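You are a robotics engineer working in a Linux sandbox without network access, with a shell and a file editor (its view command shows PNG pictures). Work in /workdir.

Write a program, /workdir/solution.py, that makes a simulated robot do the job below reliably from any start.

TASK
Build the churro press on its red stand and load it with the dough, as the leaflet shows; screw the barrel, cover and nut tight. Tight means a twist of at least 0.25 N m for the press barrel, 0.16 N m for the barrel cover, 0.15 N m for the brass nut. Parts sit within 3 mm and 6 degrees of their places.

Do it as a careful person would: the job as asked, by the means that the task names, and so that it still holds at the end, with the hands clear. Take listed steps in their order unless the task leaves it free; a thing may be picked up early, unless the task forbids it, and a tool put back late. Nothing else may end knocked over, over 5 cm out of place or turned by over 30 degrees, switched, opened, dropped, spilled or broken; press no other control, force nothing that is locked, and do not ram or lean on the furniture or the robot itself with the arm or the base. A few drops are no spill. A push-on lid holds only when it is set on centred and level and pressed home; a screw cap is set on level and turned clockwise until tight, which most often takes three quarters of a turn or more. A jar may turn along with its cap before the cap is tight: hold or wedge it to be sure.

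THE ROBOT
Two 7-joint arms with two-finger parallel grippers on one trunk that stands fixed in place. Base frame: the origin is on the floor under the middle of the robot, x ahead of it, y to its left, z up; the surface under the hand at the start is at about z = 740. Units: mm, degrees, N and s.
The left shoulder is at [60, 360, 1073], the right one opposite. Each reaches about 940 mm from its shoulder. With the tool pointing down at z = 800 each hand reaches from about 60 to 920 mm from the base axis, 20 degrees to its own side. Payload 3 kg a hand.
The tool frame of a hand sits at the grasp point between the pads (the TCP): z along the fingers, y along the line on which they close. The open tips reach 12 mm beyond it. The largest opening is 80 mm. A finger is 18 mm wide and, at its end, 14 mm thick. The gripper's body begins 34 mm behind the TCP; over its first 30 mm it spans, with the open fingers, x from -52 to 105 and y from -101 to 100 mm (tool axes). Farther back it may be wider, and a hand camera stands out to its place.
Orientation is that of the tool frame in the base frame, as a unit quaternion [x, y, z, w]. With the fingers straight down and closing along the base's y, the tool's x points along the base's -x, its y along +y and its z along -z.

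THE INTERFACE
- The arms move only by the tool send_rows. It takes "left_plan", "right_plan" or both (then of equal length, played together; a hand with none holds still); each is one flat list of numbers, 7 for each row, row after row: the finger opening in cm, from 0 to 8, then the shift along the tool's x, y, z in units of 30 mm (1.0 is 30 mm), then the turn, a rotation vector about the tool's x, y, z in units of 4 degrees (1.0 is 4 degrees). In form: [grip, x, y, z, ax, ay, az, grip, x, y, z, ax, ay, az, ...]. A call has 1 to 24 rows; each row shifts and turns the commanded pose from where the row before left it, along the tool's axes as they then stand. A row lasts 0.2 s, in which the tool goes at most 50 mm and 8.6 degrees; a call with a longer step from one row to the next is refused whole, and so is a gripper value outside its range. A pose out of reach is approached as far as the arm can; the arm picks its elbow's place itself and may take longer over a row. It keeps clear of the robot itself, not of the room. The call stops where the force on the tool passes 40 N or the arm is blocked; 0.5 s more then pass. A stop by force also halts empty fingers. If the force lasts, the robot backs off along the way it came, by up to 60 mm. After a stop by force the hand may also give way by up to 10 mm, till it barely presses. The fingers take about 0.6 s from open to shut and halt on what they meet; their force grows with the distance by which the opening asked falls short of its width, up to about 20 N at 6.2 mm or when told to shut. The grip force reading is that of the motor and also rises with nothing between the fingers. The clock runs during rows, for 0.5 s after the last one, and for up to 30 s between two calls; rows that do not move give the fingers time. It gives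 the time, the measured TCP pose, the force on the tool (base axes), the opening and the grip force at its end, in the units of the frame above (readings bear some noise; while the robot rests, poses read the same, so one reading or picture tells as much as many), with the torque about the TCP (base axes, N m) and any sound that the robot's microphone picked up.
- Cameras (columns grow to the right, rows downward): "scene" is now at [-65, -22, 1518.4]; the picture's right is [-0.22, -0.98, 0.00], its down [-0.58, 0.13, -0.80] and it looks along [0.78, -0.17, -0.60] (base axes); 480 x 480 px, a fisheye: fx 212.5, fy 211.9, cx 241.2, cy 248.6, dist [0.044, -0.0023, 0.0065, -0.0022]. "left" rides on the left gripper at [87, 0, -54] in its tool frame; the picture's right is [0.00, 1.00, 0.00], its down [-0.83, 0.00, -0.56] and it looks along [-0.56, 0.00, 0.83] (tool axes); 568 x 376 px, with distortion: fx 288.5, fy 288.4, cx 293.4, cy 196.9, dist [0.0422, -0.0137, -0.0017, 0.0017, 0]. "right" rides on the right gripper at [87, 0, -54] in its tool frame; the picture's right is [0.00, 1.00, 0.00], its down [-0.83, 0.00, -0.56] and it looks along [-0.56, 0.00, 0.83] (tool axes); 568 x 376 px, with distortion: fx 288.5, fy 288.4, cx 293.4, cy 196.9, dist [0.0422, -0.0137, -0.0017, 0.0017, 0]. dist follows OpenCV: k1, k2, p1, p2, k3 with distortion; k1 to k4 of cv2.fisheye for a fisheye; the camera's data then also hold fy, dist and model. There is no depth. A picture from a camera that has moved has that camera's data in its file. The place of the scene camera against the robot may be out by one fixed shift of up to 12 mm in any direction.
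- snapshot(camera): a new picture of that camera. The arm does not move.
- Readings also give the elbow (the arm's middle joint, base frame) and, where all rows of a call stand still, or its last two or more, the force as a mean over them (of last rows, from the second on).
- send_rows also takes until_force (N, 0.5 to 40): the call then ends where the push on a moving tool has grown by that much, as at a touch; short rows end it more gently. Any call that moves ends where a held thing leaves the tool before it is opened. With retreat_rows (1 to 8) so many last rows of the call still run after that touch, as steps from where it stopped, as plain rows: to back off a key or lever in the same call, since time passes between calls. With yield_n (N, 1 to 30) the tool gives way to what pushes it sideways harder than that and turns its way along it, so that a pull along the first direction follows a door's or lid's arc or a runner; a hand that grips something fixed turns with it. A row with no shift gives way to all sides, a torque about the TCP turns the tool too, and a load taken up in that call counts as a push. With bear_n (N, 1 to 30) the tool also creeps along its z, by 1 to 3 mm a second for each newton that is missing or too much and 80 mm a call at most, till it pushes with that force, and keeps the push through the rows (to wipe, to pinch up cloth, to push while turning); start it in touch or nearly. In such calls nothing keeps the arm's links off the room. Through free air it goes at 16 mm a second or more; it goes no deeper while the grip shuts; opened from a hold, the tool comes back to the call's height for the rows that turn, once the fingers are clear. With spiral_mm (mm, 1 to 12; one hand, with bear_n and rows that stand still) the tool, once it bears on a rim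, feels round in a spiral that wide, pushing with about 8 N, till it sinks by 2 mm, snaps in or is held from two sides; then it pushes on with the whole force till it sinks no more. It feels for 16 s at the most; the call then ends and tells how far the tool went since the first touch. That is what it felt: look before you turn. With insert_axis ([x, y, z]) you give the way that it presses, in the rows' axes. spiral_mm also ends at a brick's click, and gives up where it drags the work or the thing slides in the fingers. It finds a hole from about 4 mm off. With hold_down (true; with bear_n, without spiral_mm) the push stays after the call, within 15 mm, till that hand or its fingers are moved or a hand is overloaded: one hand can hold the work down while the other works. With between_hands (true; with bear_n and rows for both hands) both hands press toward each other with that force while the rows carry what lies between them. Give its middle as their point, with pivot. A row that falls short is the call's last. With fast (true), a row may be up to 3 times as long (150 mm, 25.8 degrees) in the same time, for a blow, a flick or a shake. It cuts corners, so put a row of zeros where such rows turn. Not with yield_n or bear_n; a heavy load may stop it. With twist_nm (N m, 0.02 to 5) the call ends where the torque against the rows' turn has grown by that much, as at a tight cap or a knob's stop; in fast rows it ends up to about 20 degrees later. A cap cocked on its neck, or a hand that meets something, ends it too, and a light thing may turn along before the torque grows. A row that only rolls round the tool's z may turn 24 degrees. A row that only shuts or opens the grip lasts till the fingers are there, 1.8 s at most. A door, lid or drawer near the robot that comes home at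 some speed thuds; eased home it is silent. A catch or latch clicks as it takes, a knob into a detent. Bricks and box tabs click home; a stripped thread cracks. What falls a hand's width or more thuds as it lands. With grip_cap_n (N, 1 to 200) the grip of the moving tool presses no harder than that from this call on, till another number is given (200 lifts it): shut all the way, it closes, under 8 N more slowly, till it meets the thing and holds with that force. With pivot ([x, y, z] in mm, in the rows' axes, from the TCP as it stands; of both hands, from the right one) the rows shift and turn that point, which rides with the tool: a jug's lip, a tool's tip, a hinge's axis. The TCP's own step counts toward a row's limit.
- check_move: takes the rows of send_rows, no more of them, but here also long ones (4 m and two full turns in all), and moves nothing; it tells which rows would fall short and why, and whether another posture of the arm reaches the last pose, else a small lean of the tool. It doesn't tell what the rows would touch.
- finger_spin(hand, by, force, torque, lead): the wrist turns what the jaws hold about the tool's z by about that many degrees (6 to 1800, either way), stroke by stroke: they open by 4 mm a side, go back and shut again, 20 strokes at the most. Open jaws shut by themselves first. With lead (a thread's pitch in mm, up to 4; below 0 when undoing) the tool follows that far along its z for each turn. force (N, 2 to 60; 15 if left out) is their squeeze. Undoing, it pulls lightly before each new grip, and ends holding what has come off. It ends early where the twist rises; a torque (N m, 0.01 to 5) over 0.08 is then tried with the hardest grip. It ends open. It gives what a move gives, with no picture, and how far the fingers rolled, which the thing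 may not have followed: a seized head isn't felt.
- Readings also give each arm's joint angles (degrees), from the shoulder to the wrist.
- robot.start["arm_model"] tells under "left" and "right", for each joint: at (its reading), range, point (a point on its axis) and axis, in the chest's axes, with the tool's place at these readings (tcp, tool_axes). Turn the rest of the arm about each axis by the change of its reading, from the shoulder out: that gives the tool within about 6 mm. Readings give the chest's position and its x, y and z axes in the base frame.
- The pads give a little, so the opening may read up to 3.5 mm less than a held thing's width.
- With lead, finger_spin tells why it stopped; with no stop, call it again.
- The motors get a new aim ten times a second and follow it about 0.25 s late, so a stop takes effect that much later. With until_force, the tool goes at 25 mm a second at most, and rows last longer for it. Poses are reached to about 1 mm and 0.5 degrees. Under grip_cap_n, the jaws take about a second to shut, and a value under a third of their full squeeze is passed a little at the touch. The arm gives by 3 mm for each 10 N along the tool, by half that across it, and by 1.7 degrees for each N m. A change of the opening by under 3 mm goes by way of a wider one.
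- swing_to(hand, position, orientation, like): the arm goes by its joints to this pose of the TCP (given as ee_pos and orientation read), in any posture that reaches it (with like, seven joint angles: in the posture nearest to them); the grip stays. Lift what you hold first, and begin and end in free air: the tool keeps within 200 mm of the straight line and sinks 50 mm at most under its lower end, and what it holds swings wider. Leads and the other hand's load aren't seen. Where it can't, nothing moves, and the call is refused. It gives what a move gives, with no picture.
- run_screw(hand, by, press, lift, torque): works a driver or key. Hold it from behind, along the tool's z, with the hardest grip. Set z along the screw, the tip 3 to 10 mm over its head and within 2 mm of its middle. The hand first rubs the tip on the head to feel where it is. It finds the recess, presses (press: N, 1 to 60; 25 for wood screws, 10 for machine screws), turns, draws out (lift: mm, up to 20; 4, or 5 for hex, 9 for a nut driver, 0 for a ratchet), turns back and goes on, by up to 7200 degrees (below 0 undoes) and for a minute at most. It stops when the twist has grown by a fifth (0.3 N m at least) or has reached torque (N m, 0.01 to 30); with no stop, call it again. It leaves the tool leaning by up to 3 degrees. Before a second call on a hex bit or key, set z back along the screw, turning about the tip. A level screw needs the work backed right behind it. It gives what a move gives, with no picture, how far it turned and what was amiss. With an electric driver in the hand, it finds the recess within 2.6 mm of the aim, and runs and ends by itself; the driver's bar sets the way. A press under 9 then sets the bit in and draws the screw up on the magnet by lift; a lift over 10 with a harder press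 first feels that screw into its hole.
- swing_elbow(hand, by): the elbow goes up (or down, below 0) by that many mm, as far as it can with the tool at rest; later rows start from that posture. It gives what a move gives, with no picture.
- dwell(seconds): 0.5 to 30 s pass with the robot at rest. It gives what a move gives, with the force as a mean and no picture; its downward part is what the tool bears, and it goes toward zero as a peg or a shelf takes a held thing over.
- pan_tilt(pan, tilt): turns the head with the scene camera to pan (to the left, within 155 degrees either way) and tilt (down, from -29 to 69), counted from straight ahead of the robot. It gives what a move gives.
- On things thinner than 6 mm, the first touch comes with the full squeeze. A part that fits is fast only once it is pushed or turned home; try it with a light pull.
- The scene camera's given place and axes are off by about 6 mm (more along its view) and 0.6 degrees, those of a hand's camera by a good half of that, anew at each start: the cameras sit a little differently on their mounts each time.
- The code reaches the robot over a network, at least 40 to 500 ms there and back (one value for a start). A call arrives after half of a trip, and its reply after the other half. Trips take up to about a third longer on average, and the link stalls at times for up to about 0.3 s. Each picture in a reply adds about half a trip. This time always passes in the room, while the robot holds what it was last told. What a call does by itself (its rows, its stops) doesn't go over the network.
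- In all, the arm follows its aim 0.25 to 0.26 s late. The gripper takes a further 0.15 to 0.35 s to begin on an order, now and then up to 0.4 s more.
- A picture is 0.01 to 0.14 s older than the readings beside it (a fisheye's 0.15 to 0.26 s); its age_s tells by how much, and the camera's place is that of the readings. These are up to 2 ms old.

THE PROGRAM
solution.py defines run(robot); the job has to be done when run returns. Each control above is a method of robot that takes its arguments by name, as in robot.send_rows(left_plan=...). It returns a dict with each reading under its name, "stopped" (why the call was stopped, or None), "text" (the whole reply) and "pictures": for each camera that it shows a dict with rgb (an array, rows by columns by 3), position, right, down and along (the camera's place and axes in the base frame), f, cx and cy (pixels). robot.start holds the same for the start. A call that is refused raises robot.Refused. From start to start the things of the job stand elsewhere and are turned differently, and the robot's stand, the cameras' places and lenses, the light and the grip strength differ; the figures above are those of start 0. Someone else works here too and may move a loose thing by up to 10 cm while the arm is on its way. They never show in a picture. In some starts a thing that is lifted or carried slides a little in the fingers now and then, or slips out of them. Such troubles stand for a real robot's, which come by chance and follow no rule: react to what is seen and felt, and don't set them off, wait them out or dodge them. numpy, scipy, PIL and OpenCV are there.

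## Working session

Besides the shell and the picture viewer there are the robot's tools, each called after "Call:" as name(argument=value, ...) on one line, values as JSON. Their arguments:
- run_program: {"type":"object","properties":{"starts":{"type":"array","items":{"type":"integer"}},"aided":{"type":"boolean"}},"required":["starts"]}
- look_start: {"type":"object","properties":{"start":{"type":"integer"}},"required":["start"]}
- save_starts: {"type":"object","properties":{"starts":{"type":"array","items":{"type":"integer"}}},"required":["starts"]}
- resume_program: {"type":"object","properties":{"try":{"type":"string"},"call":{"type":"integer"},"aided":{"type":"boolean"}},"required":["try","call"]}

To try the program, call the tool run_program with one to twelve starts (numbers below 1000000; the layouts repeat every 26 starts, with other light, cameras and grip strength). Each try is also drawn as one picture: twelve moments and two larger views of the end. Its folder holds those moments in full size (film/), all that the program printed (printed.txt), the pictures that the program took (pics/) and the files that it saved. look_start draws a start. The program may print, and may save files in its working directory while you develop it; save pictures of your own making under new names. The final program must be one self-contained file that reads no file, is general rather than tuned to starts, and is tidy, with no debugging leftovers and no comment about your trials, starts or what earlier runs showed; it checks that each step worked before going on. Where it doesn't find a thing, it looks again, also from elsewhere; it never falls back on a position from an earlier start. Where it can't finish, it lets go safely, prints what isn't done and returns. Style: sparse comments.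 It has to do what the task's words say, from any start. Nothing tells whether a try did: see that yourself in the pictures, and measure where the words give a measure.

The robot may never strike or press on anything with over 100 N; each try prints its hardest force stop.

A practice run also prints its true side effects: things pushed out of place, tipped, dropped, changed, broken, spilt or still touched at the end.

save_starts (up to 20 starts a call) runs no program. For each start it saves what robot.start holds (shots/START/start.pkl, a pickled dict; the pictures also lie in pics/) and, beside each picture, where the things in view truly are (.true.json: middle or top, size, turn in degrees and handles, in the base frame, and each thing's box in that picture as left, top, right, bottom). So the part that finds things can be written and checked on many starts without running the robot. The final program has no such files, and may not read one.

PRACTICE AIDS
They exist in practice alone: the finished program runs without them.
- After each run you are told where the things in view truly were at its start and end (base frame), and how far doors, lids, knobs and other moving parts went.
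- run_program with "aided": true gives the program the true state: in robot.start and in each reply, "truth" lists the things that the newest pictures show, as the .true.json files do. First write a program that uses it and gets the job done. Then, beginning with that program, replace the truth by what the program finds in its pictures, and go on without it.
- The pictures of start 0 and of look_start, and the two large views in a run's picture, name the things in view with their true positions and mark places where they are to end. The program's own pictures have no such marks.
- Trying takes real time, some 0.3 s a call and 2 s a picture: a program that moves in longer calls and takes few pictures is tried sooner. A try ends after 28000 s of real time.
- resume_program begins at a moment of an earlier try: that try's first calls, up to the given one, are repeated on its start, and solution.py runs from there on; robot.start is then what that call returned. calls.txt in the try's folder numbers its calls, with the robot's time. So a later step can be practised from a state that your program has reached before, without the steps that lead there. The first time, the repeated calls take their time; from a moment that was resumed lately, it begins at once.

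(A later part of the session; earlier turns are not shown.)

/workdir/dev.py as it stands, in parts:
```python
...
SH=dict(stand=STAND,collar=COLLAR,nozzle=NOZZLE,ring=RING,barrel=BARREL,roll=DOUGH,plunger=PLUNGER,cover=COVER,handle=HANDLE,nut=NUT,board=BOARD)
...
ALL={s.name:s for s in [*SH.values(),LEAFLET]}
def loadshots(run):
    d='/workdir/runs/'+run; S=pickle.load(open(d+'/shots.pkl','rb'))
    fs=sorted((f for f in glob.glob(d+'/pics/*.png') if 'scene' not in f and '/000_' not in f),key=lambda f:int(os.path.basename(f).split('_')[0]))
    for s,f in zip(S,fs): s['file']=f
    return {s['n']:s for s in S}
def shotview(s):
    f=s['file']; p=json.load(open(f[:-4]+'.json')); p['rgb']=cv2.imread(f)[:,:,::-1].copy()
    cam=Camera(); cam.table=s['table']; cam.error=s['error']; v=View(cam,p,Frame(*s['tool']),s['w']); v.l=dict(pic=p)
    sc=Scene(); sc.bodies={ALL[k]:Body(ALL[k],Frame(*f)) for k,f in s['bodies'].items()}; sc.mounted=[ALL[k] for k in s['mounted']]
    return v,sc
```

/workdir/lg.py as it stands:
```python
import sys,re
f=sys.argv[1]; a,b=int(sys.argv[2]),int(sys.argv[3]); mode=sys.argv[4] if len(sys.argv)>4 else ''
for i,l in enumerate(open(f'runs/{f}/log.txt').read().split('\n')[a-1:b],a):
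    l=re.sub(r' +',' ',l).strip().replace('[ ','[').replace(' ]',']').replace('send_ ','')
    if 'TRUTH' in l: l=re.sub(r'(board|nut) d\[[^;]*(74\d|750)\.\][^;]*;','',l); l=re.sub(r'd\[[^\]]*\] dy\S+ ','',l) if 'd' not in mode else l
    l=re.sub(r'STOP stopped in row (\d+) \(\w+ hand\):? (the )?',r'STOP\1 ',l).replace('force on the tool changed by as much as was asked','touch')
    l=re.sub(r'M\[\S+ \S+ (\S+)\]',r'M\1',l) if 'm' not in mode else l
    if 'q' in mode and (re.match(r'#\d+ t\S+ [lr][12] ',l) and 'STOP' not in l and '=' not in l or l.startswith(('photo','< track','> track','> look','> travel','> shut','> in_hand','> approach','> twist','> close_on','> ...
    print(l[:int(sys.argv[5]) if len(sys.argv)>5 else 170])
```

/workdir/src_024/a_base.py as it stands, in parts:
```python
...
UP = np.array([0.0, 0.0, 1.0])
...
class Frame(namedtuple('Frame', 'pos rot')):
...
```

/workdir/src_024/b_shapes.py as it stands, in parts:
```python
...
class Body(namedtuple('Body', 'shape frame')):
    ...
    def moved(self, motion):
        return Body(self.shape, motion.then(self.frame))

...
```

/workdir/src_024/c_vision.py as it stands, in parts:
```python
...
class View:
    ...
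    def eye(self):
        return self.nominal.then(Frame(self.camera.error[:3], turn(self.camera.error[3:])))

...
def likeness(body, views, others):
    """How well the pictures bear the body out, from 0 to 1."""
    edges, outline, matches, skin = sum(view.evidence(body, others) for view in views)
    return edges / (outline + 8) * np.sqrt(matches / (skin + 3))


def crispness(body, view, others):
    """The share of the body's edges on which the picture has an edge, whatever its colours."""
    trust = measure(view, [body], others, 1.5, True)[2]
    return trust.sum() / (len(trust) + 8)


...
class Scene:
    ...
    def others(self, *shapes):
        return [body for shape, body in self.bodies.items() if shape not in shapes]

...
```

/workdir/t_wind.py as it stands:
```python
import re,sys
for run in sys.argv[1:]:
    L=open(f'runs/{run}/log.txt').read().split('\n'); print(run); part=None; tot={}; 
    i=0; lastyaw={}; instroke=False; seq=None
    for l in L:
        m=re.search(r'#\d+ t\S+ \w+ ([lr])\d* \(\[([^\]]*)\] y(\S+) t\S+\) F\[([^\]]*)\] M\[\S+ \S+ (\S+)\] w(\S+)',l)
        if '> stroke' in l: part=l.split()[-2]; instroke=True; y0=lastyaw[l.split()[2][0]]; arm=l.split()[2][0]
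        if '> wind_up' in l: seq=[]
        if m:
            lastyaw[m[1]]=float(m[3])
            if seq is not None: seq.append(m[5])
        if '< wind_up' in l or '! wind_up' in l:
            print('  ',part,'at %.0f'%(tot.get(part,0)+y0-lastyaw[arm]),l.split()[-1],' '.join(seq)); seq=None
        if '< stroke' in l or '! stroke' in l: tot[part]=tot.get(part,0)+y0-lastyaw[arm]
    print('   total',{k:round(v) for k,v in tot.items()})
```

```bash
cd /workdir && export OMP_NUM_THREADS=1 OPENBLAS_NUM_THREADS=1 && cat > t_slide.py <<'EOF'
from dev import *
for run in sys.argv[1:]:
    S=loadshots(run)
    for n,s in S.items():
        if not s['held']: continue
        sh=ALL[s['held']]; t=[t for t in s['truth'] if SH.get(t['name'].split()[-1]) is sh]
        v,sc=shotview(s); b=sc.bodies[sh]; o=sc.others(sh)
        true=(np.array(t[0]['centre'])-b.middle)[2] if t else np.nan
        sc_=[]
        for dz in range(0,25,2):
            m=b.moved(Frame(-UP*dz,np.eye(3)))
            sc_.append((likeness(m,[v],o),crispness(m,v,o)))
        sc_=np.array(sc_); tot=sc_.sum(1)
        print(run[4:],n,sh.name.split()[-1],'true %.1f'%true,'best',-2*tot.argmax(),' '.join('%.2f'%x for x in tot))
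EOF
python t_slide.py 024_start{2,12,20,24}; python t_wind.py 024_start{24,2,20,12,5} | cut -c1-200
```

```text
start2 85 collar true -0.3 best 0 0.96 0.58 0.48 0.38 0.37 0.34 0.34 0.22 0.13 0.16 0.15 0.18 0.18
start2 101 nozzle true -0.1 best 0 1.07 0.20 0.18 0.16 0.21 0.33 0.49 0.40 0.39 0.23 0.20 0.24 0.25
start2 117 ring true 0.7 best 0 1.03 0.46 0.47 0.39 0.33 0.23 0.20 0.20 0.21 0.22 0.18 0.19 0.21
start2 137 barrel true -0.3 best 0 0.42 0.26 0.26 0.33 0.20 0.27 0.23 0.21 0.20 0.18 0.21 0.22 0.20
start2 177 dough true 0.0 best 0 0.73 0.50 0.47 0.46 0.43 0.44 0.44 0.44 0.43 0.42 0.42 0.40 0.44
start2 191 plunger true -0.3 best 0 1.13 0.91 0.79 0.70 0.69 0.70 0.67 0.58 0.55 0.52 0.50 0.47 0.48
start2 209 cover true 0.2 best -6 0.85 1.00 1.20 1.23 1.13 1.03 0.88 0.76 0.73 0.54 0.44 0.36 0.30
start2 254 handle true -2.8 best -2 0.72 0.83 0.40 0.21 0.17 0.08 0.08 0.13 0.11 0.09 0.15 0.16 0.17
start2 272 nut true 1.2 best 0 0.66 0.43 0.06 0.02 0.01 0.04 0.14 0.06 0.09 0.14 0.05 0.05 0.11
start12 58 collar true 0.1 best 0 1.08 0.74 0.53 0.41 0.43 0.39 0.29 0.24 0.22 0.27 0.33 0.32 0.21
start12 75 nozzle true -0.3 best 0 0.80 0.17 0.16 0.19 0.20 0.31 0.55 0.33 0.37 0.30 0.33 0.35 0.37
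start12 91 nozzle true -0.5 best 0 1.54 0.39 0.18 0.20 0.27 0.25 0.35 0.54 0.37 0.28 0.30 0.41 0.39
start12 109 nozzle true 0.6 best 0 1.51 0.37 0.16 0.17 0.18 0.19 0.31 0.55 0.35 0.35 0.31 0.27 0.27
start12 126 ring true 0.5 best 0 1.06 0.43 0.42 0.30 0.24 0.27 0.26 0.20 0.23 0.25 0.19 0.20 0.25
start12 142 barrel true -11.6 best -12 0.43 0.39 0.46 0.41 0.55 0.67 1.46 0.54 0.38 0.42 0.36 0.36 0.38
start12 150 barrel true -11.1 best -12 0.43 0.38 0.44 0.43 0.52 0.89 1.25 0.47 0.38 0.44 0.36 0.36 0.34
start12 158 barrel true -11.0 best -10 0.27 0.21 0.24 0.30 0.27 0.92 0.64 0.33 0.11 0.19 0.20 0.23 0.19
start12 176 barrel true -0.5 best 0 1.32 0.42 0.39 0.41 0.37 0.34 0.41 0.39 0.35 0.30 0.35 0.28 0.34
start12 255 dough true -1.3 best 0 0.80 0.43 0.36 0.28 0.26 0.26 0.26 0.25 0.24 0.24 0.25 0.24 0.23
start12 306 dough true 0.4 best 0 0.99 0.72 0.52 0.51 0.48 0.52 0.51 0.52 0.51 0.52 0.49 0.51 0.50
start12 323 plunger true -0.4 best 0 1.38 1.15 0.93 0.79 0.75 0.77 0.72 0.71 0.59 0.53 0.50 0.50 0.50
start12 380 cover true -0.4 best -2 1.03 1.18 1.13 0.97 0.83 0.83 0.77 0.65 0.56 0.46 0.36 0.28 0.27
start12 448 handle true -0.3 best 0 1.34 1.04 0.52 0.29 0.16 0.15 0.13 0.21 0.11 0.11 0.13 0.17 0.14
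start12 502 nut true 0.7 best 0 0.65 0.49 0.10 0.03 0.06 0.03 0.19 0.06 0.18 0.18 0.05 0.18 0.13
start20 84 nozzle true 0.1 best 0 1.23 0.19 0.15 0.14 0.13 0.12 0.33 0.24 0.16 0.10 0.08 0.07 0.06
start20 98 plunger true 0.3 best 0 1.25 1.09 0.88 0.76 0.69 0.70 0.72 0.70 0.58 0.52 0.46 0.42 0.40
start20 127 collar true -0.2 best 0 0.71 0.27 0.26 0.30 0.28 0.25 0.15 0.14 0.14 0.18 0.19 0.15 0.18
start20 141 nozzle true 0.2 best 0 1.02 0.24 0.16 0.20 0.25 0.25 0.39 0.41 0.36 0.29 0.25 0.26 0.26
start20 157 ring true 0.8 best 0 0.51 0.32 0.42 0.33 0.16 0.22 0.17 0.16 0.19 0.18 0.20 0.20 0.16
start20 172 barrel true 0.1 best -2 0.24 0.94 0.33 0.31 0.36 0.32 0.36 0.29 0.28 0.27 0.23 0.25 0.23
start20 256 dough true 0.1 best 0 0.61 0.42 0.32 0.30 0.31 0.29 0.31 0.31 0.30 0.30 0.27 0.29 0.31
start20 274 plunger true 0.2 best 0 1.26 1.10 0.89 0.76 0.73 0.68 0.73 0.69 0.62 0.55 0.50 0.53 0.46
start20 290 cover true 0.4 best -6 0.82 0.92 1.10 1.16 1.11 0.98 0.97 0.82 0.69 0.57 0.50 0.41 0.33
start20 335 handle true -0.5 best 0 0.67 0.30 0.12 0.05 0.09 0.08 0.04 0.08 0.05 0.04 0.05 0.08 0.03
start20 353 nut true 0.8 best 0 0.84 0.45 0.16 0.06 0.05 0.13 0.22 0.31 0.23 0.17 0.09 0.10 0.16
start24 55 collar true -0.2 best 0 1.04 0.67 0.44 0.31 0.38 0.29 0.32 0.29 0.23 0.20 0.20 0.22 0.15
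start24 70 nozzle true 0.1 best 0 0.74 0.20 0.16 0.17 0.20 0.27 0.47 0.40 0.34 0.24 0.26 0.23 0.29
start24 85 ring true 0.3 best 0 0.87 0.40 0.55 0.33 0.22 0.20 0.14 0.18 0.16 0.17 0.16 0.15 0.20
start24 101 barrel true -0.3 best 0 0.47 0.32 0.24 0.31 0.21 0.27 0.26 0.23 0.21 0.25 0.24 0.22 0.26
start24 139 dough true -0.1 best 0 0.54 0.37 0.38 0.35 0.38 0.38 0.38 0.36 0.34 0.35 0.32 0.30 0.33
start24 154 plunger true -0.2 best 0 1.18 0.92 0.80 0.72 0.71 0.67 0.67 0.55 0.49 0.50 0.44 0.44 0.46
start24 179 cover true -0.2 best -2 1.23 1.26 1.09 1.13 0.76 0.60 0.42 0.32 0.30 0.30 0.26 0.25 0.26
start24 235 handle true 0.4 best -4 0.27 0.38 0.61 0.55 0.34 0.20 0.21 0.16 0.14 0.08 0.06 0.07 0.10
start24 255 nut true 0.6 best 0 0.51 0.19 0.17 0.10 0.11 0.19 0.26 0.15 0.21 0.14 0.11 0.10 0.14
024_start24
   barrel at 1094 True 0.13 0.51 0.67
   cover at 1086 True 0.72 0.63
   nut at 2376 False 0.16 0.14 0.16 0.19 0.18 0.12
   nut at 2416 True 0.18 0.15 0.21 0.20 0.17 0.23 0.20 0.22 0.21 0.22 0.18 0.22 0.22 0.22 0.25
   total {'barrel': 1094, 'cover': 1086, 'nut': 2416}
024_start2
   barrel at 1091 True 0.08 0.70 0.88
   cover at 1084 True 0.21 0.89
   nut at 2479 True 0.18 0.20 0.15 0.14 0.18 0.18 0.21 0.16 0.19 0.04 0.19 0.21 0.18 0.20 0.19 0.21 0.22 0.23 0.18 0.22 0.24 0.23 0.27
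   total {'barrel': 1091, 'cover': 1084, 'nut': 2479}
024_start20
   barrel at 1089 True 0.23 0.62
   cover at 1093 True 0.24 0.64
   nut at 2487 False 0.18 0.22 0.17 0.17 0.22 0.16 0.21 0.18 0.13 0.20 0.21 0.14 0.20 0.17 0.21 0.25 0.13
   nut at 2544 True 0.15 0.17 0.20 0.22 0.12 0.18 0.21 0.21 0.25 0.21 0.27 0.22 0.24
   total {'barrel': 1089, 'cover': 1093, 'nut': 2544}
024_start12
   barrel at 1091 True 0.19 0.57 0.55
   cover at 1081 True 0.70 0.86
   nut at 2486 False 0.22 0.20 0.17 0.16 0.15
   nut at 2519 True 0.17 0.18 0.23 0.28 0.19 0.23 0.21 0.23 0.21 0.21 0.17 0.21
   total {'barrel': 1091, 'cover': 1081, 'nut': 2519}
024_start5
   barrel at 1090 True 0.21 0.66
   cover at 1086 False 0.29 0.20 0.22
   cover at 1093 True 0.15 0.35 1.04
   total {'barrel': 1090, 'cover': 1093, 'nut': 2049}
```

```bash
cd /workdir && for r in 024_start5 024_start24; do n=$(grep -n "> mount brass nut" runs/$r/log.txt | head -1 | cut -d: -f1); python lg.py $r $n $((n+125)) "" 190 | grep -v "^[<>] \(track\|travel\|look\|shut\|regrip\)" | awk 'NR>14' | head -75; echo; done
```

```text
> insert right
> approach stand
#317 t650.6 r23 ([752.7 11.6 1051.1] y109.9 t-11.9) F[-0.5 0.4 -1.3] M0.01 w25.3
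#318 t651.4 swing r ([751.1 11. 1052.4] y109.9 t-11.9) F[0. -0.1 0.1] M0.02 w25.3 j [20. 54. 14. 41. 1. 84. -82.]
photo #319 right j [20. 54. 14. 41. 1. 84. -82.]
TRUTH roll T[752. 14. 851.] y43 t0; handle T[752. 11. 995.] y110 t0;
< approach Move(0.5 right ([751. 10.6 1023.9] y110.0 t-11.8) o38 -50)
> lower Move(0.5 right ([751. 10.6 1023.9] y110.0 t-11.8) o38 -50)
#320 t652.5 r1 ([750.4 10.4 1040.8] y109.9 t-11.9) F[0.2 -0.6 -1.5] M0.00 w25.3
#321 t655.8 r14 ([751.3 11. 1024.1] y109.9 t-11.8) F[0. 0. -0.2] M0.01 w25.3 until_force=4 STOP14 touch; the commanded pose now
#322 t657.1 r4 ([751.7 10.6 1024.1] y110.0 t-12.0) F[0.9 1.5 0.2] M-0.02 w25.3 until_force=4 STOP4 touch; the commanded pose now l
< lower True
#323 t657.9 r1 ([752.2 10.7 1024.3] y109.8 t-11.7) F[0.2 1.2 0.] M0.01 w25.3
> stroke right brass nut -50
#324 t663.0 r23 ([752.1 10.3 1023.9] y-49.7 t-11.7) F[1.8 1.8 1.1] M0.00 w25.3 twist_nm=0.23
< stroke False
> tighten_nut
> screw brass nut 1.89e+03
> grip_to_turn brass nut 30
> clear_press
> let_go right 38.3 1.06e+03
#325 t665.6 r6 ([751.1 9.9 1060.] y-49.6 t-11.7) F[-0.2 -0.3 -1.2] M0.01 w38.2
#326 t669.5 r16 ([453.2 -520.7 1104.1] y0.0 t0.1) F[0.5 0.1 0.8] M0.01 w38.2
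#327 t670.9 swing r ([449.6 -520.1 1099.6] y-0.1 t0.1) F[-0.5 0.5 -0.1] M-0.01 w38.2 j [5. -26. -24. 138. -12. 66. -12.]
#328 t672.2 swing r ([450.1 -519.8 1100.] y-0.1 t0.1) F[1.3 0.7 -0.3] M-0.02 w38.2 j [-15. -23. -7. 138. -3. 65. -20.]
#329 t676.4 l17 ([752.7 11.2 1049.9] y60.3 t0.1) F[-0.2 0.1 -0.1] M-0.04 w38.7
#330 t677.5 swing l ([750.7 10.3 1046.8] y60.2 t-0.0) F[-0.4 -1.3 -0.5] M-0.01 w38.7 j [24. 50. 7. 46. -5. 84. 89.]
photo #331 left j [24. 50. 7. 46. -5. 84. 89.]
TRUTH roll T[752. 14. 851.] y42 t0; handle T[751. 10. 995.] y105 t0; nut T[751. 10. 1017.] y-144 t0;
> close_on Move(0.7 left ([751.3 10.6 1019.2] y60.0 t-0.0) o38 -210) <brass nut [751.3 10.6 1011.] y66 l0.0>
#332 t678.6 l1 ([751. 10.7 1047.] y60.2 t0.1) F[0.2 0.1 0.1] M-0.01 w38.7
#333 t680.6 l7 ([751.9 10.9 1019.6] y60.2 t0.1) F[0. 0.5 -0.1] M0.02 w38.7 until_force=7
#334 t681.7 l1 ([751.9 11. 1018.2] y60.2 t0.1) F[-0.7 1.1 -0.3] M-0.02 w23.6
< grip_to_turn Move(0.7 left ([751.3 10.6 1019.2] y60.0 t-0.0) o38 -210)
> stroke left brass nut -210
#335 t686.7 l18 ([751.8 10.7 1018.6] y-210.0 t-0.1) F[-0.2 0.7 0.1] M0.02 w23.6 twist_nm=0.23
< stroke False
#336 t691.0 l17 ([752.3 11. 1019.9] y60.0 t0.2) F[-0.2 -0.2 -1.6] M-0.02 w38.6
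#337 t691.8 swing l ([752.2 11. 1019.9] y59.7 t0.2) F[0.5 -0.4 -2.5] M0.01 w38.6 j [25. 50. 4. 50. -3. 80. 88.]
#338 t693.0 l1 ([751.8 11. 1019.7] y59.7 t0.1) F[-0.6 0.3 0.8] M-0.02 w23.9
> stroke left brass nut -210
#339 t697.2 l18 ([750.8 10.4 1018.8] y-210.0 t-0.2) F[0. -1.3 -0.6] M0.00 w23.8 twist_nm=0.23
< stroke False
#340 t701.5 l17 ([751.4 10.2 1020.1] y60.0 t-0.0) F[1.1 0.1 -1.9] M-0.02 w38.8
#341 t702.7 l1 ([751.2 10.4 1020.5] y60.0 t-0.2) F[0.5 0.3 0.2] M0.01 w23.8
> stroke left brass nut -210
#342 t706.9 l18 ([751.1 10.1 1019.] y-210.0 t0.1) F[0.5 -0.5 -0.3] M0.00 w23.7 twist_nm=0.23
< stroke False
#343 t711.0 l17 ([751.7 10.5 1019.9] y60.1 t-0.0) F[0.7 0. -2.7] M-0.03 w38.7
#344 t712.2 l1 ([751.5 10.8 1020.] y60.1 t0.2) F[0.5 0.5 0.7] M0.03 w23.7
> stroke left brass nut -210
#345 t716.4 l18 ([751.8 11.2 1018.6] y-209.9 t-0.2) F[-0.6 -1.8 1.2] M0.01 w23.7 twist_nm=0.23
< stroke False
#346 t720.5 l17 ([752.2 10.7 1020.4] y60.2 t0.1) F[0.1 1. -1.5] M0.01 w38.6
#347 t721.3 swing l ([751.6 10.5 1019.5] y60.0 t0.1) F[0.5 0.2 -1.9] M0.02 w38.6 j [25. 50. 4. 51. -4. 80. 88.]
#348 t722.5 l1 ([751.2 10.7 1019.3] y60.0 t-0.1) F[-0.9 0.1 0.] M0.04 w23.7
> stroke left brass nut -210
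#349 t726.7 l18 ([751.2 10.3 1018.1] y-210.1 t-0.1) F[-0.6 -0.7 -0.2] M0.01 w23.7 twist_nm=0.23
< stroke False
#350 t731.0 l17 ([752.2 10.7 1020.2] y59.9 t-0.1) F[0.8 -0.1 -1.2] M0.01 w38.6
#351 t731.8 swing l ([751.4 10.6 1019.4] y59.7 t-0.1) F[0.4 0.4 -2.1] M0.01 w38.6 j [26. 49. 2. 51. -2. 79. 87.]
#352 t733.0 l1 ([751.3 10.7 1019.9] y59.7 t-0.3) F[0.1 0.3 0.6] M0.03 w23.8
> stroke left brass nut -210
#353 t737.2 l18 ([751.2 10.2 1017.7] y-210.1 t-0.1) F[0.4 -0.2 -0.2] M-0.03 w23.8 twist_nm=0.23
< stroke False
#354 t741.5 l17 ([751.4 11. 1020.3] y59.9 t-0.0) F[0.5 0.3 -2.3] M-0.01 w38.7
#355 t742.3 swing l ([751.6 10.9 1019.9] y60.0 t0.1) F[0.6 -0.4 -1.8] M-0.01 w38.7 j [25. 50. 3. 51. -2. 80. 88.]
#356 t743.5 l1 ([751.8 10.9 1019.5] y60.0 t-0.1) F[-0.7 0.2 0.] M0.00 w23.5
> stroke left brass nut -210
#357 t747.6 l18 ([751.7 10.5 1018.9] y-210.0 t-0.2) F[0.3 -0.4 -0.2] M0.01 w23.5 twist_nm=0.23
< stroke False
< screw [left False]
> turn_handle 65.8 6
> grip_to_turn brass nut
#358 t756.1 l17 ([751.4 10.6 1019.3] y60.2 t-0.0) F[0.1 -0.6 -1.9] M0.00 w38.4

> insert right
> approach stand
#252 t553.9 r24 ([558.4 -15. 1075.7] y220.1 t0.2) F[0.7 0.6 -1.3] M0.01 w24.7
#253 t554.9 r2 ([557.7 -14.5 1050.8] y220.0 t0.2) F[-0.3 0.5 -1.1] M-0.02 w24.7
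#254 t556.0 swing r ([558.9 -15. 1051.] y220.0 t0.1) F[0.3 0.5 -0.8] M0.01 w24.7 j [21. 11. 15. 107. -3. 62. -183.]
photo #255 right j [21. 11. 15. 107. -3. 62. -183.]
TRUTH roll T[556. -17. 851.] y-130 t0; handle T[558. -16. 995.] y132 t0;
< approach Move(0.3 right ([559.2 -15.1 1023.4] y220.0 t0.1) o38 -60)
> lower Move(0.3 right ([559.2 -15.1 1023.4] y220.0 t0.1) o38 -60)
#256 t557.4 r1 ([559.1 -14.9 1042.3] y220.0 t0.1) F[0.2 0. -0.9] M0.00 w24.7
#257 t560.7 r14 ([559.1 -14.9 1023.4] y220.0 t0.1) F[-0.4 0.2 -0.5] M0.00 w24.7 until_force=4 STOP13 touch; the commanded pose now
#258 t562.0 r4 ([559.1 -14.9 1023.4] y220.0 t0.1) F[-1. -0.1 -0.3] M0.03 w24.7 until_force=4 STOP3 touch; the commanded pose now l
< lower True
#259 t562.8 r1 ([558.5 -15.4 1023.5] y220.0 t0.2) F[1. 0.3 0.1] M-0.01 w24.7
> stroke right brass nut -60
#260 t568.2 r24 ([559.6 -14.5 1023.1] y39.0 t0.0) F[-0.3 -1. 3.9] M-0.02 w24.7 twist_nm=0.23
#261 t571.7 r14 ([558.2 -15.5 1022.8] y-59.9 t0.5) F[-0.6 -0.8 -2.] M0.01 w24.7 twist_nm=0.23
< stroke False
> tighten_nut
> screw brass nut 1.89e+03
> grip_to_turn brass nut 30
#262 t577.1 r17 ([558.8 -15.1 1020.2] y220.2 t-0.1) F[0.5 0. -0.8] M-0.01 w39.1
#263 t578.3 r1 ([558.7 -15. 1020.3] y220.1 t-0.1) F[-0.4 0.6 -0.4] M-0.02 w25.2
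< grip_to_turn Move(0.4 right ([559. -15.3 1019.3] y220.0 t-0.0) o38 -60)
> stroke right brass nut -60
#264 t583.5 r19 ([559.2 -15.2 1019.9] y-59.8 t0.1) F[0. -0.3 0.3] M0.00 w25.2 twist_nm=0.23
< stroke False
#265 t588.7 r17 ([559.7 -15.6 1020.7] y220.0 t0.1) F[-0.6 -0.3 0.6] M0.00 w38.2
#266 t589.5 swing r ([559.3 -15.6 1019.2] y220.0 t0.1) F[-0.3 0.3 0.] M-0.01 w38.2 j [22. 13. 13. 110. -4. 57. -183.]
#267 t590.7 r1 ([559.3 -15.5 1019.2] y220.0 t0.2) F[-0.8 0.6 0.6] M0.01 w25.2
> stroke right brass nut -60
#268 t595.9 r19 ([559.5 -15.4 1018.7] y-60.1 t0.1) F[-0.2 0. -0.7] M-0.02 w25.2 twist_nm=0.23
< stroke False
#269 t601.1 r17 ([558.8 -15.5 1019.7] y220.0 t-0.2) F[0.1 0.4 0.] M0.00 w38.1
#270 t602.3 r1 ([558.8 -15.4 1019.7] y220.0 t0.1) F[0.2 -0.7 0.] M-0.02 w24.7
> stroke right brass nut -60
#271 t607.5 r19 ([559.3 -15.2 1019.2] y-59.7 t0.0) F[0.4 0.2 0.4] M0.00 w24.7 twist_nm=0.23
< stroke False
#272 t612.7 r17 ([558.8 -14.6 1020.9] y220.1 t0.1) F[-0.4 -0.7 0.2] M0.00 w39.1
#273 t613.5 swing r ([558.5 -14.8 1019.3] y220.0 t0.1) F[0.2 -0.5 -0.2] M-0.02 w39.1 j [24. 13. 12. 110. -3. 57. -183.]
#274 t614.6 r1 ([558.5 -14.7 1019.3] y220.1 t0.1) F[1.1 -0.2 0.] M0.03 w24.5
> stroke right brass nut -60
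#275 t619.8 r19 ([559.4 -15.4 1019.1] y-59.8 t-0.1) F[0.4 -0.1 -0.1] M-0.02 w24.5 twist_nm=0.23
< stroke False
#276 t625.0 r17 ([558.4 -15.2 1020.5] y219.8 t0.1) F[-0.9 0.8 0.2] M-0.01 w38.7
#277 t625.8 swing r ([558.4 -15.4 1019.4] y219.8 t0.1) F[0.3 0.2 0.3] M0.00 w38.7 j [23. 13. 12. 110. -4. 57. -183.]
#278 t627.0 r1 ([559.3 -15.2 1019.3] y219.8 t0.1) F[-0.3 0.6 -0.2] M0.01 w25.3
> stroke right brass nut -60
#279 t632.2 r19 ([559.2 -14.8 1019.] y-59.9 t-0.3) F[0. 0.2 0.1] M-0.01 w25.2 twist_nm=0.23
< stroke False
#280 t637.4 r17 ([559.1 -15.6 1019.7] y220.0 t-0.1) F[0.5 -0.1 0.7] M-0.01 w38.0
#281 t638.6 r1 ([559.1 -15.6 1019.8] y220.0 t-0.1) F[0.1 1.2 -0.7] M0.04 w25.2
> stroke right brass nut -60
#282 t643.8 r19 ([559. -15. 1019.4] y-60.1 t-0.1) F[-0.1 -0.3 0.5] M-0.01 w25.2 twist_nm=0.23
< stroke False
#283 t649.0 r17 ([559.4 -14.7 1020.7] y220.1 t0.2) F[-1.1 -0.8 -0.2] M0.01 w38.6
#284 t649.8 swing r ([559.3 -15. 1019.7] y220.1 t0.2) F[0.1 0.4 -0.3] M-0.01 w38.6 j [25. 13. 10. 110. -3. 57. -184.]
#285 t651.0 r1 ([559.3 -15.1 1019.7] y220.1 t0.2) F[0.2 0.1 -0.5] M0.00 w25.0
> stroke right brass nut -60
#286 t655.5 r19 ([559.5 -15.3 1019.] y-60.1 t0.1) F[0.3 0.9 2.6] M0.00 w25.0 twist_nm=0.23
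< stroke False
< screw [right False]
> turn_handle 93.9 6
> grip_to_turn brass nut
#287 t666.3 r17 ([559.4 -15.2 1020.1] y219.8 t0.2) F[-1.3 0.2 -0.1] M0.03 w37.8
#288 t667.5 r1 ([559.4 -15.2 1020.2] y220.3 t0.2) F[1.1 0.4 -0.8] M0.00 w24.5
< grip_to_turn Move(0.4 right ([559. -15.3 1019.3] y220.0 t-0.0) o38 -60)
photo #289 right j [24. 13. 11. 110. -3. 57. -184.]
> handle_on_press
< handle_on_press <handle [559.6 -15.8 995.1] y53 l0.0>
#290 t673.0 r22 ([559.4 -15.2 1020.2] y81.0 t-0.1) F[-0.4 -0.2 0.4] M-0.02 w24.5
photo #291 right j [34. 13. 1. 110. 0. 58. -46.]
> handle_on_press
< handle_on_press <handle [559.1 -14.8 995.1] y94 l0.0>
> clear_press
```

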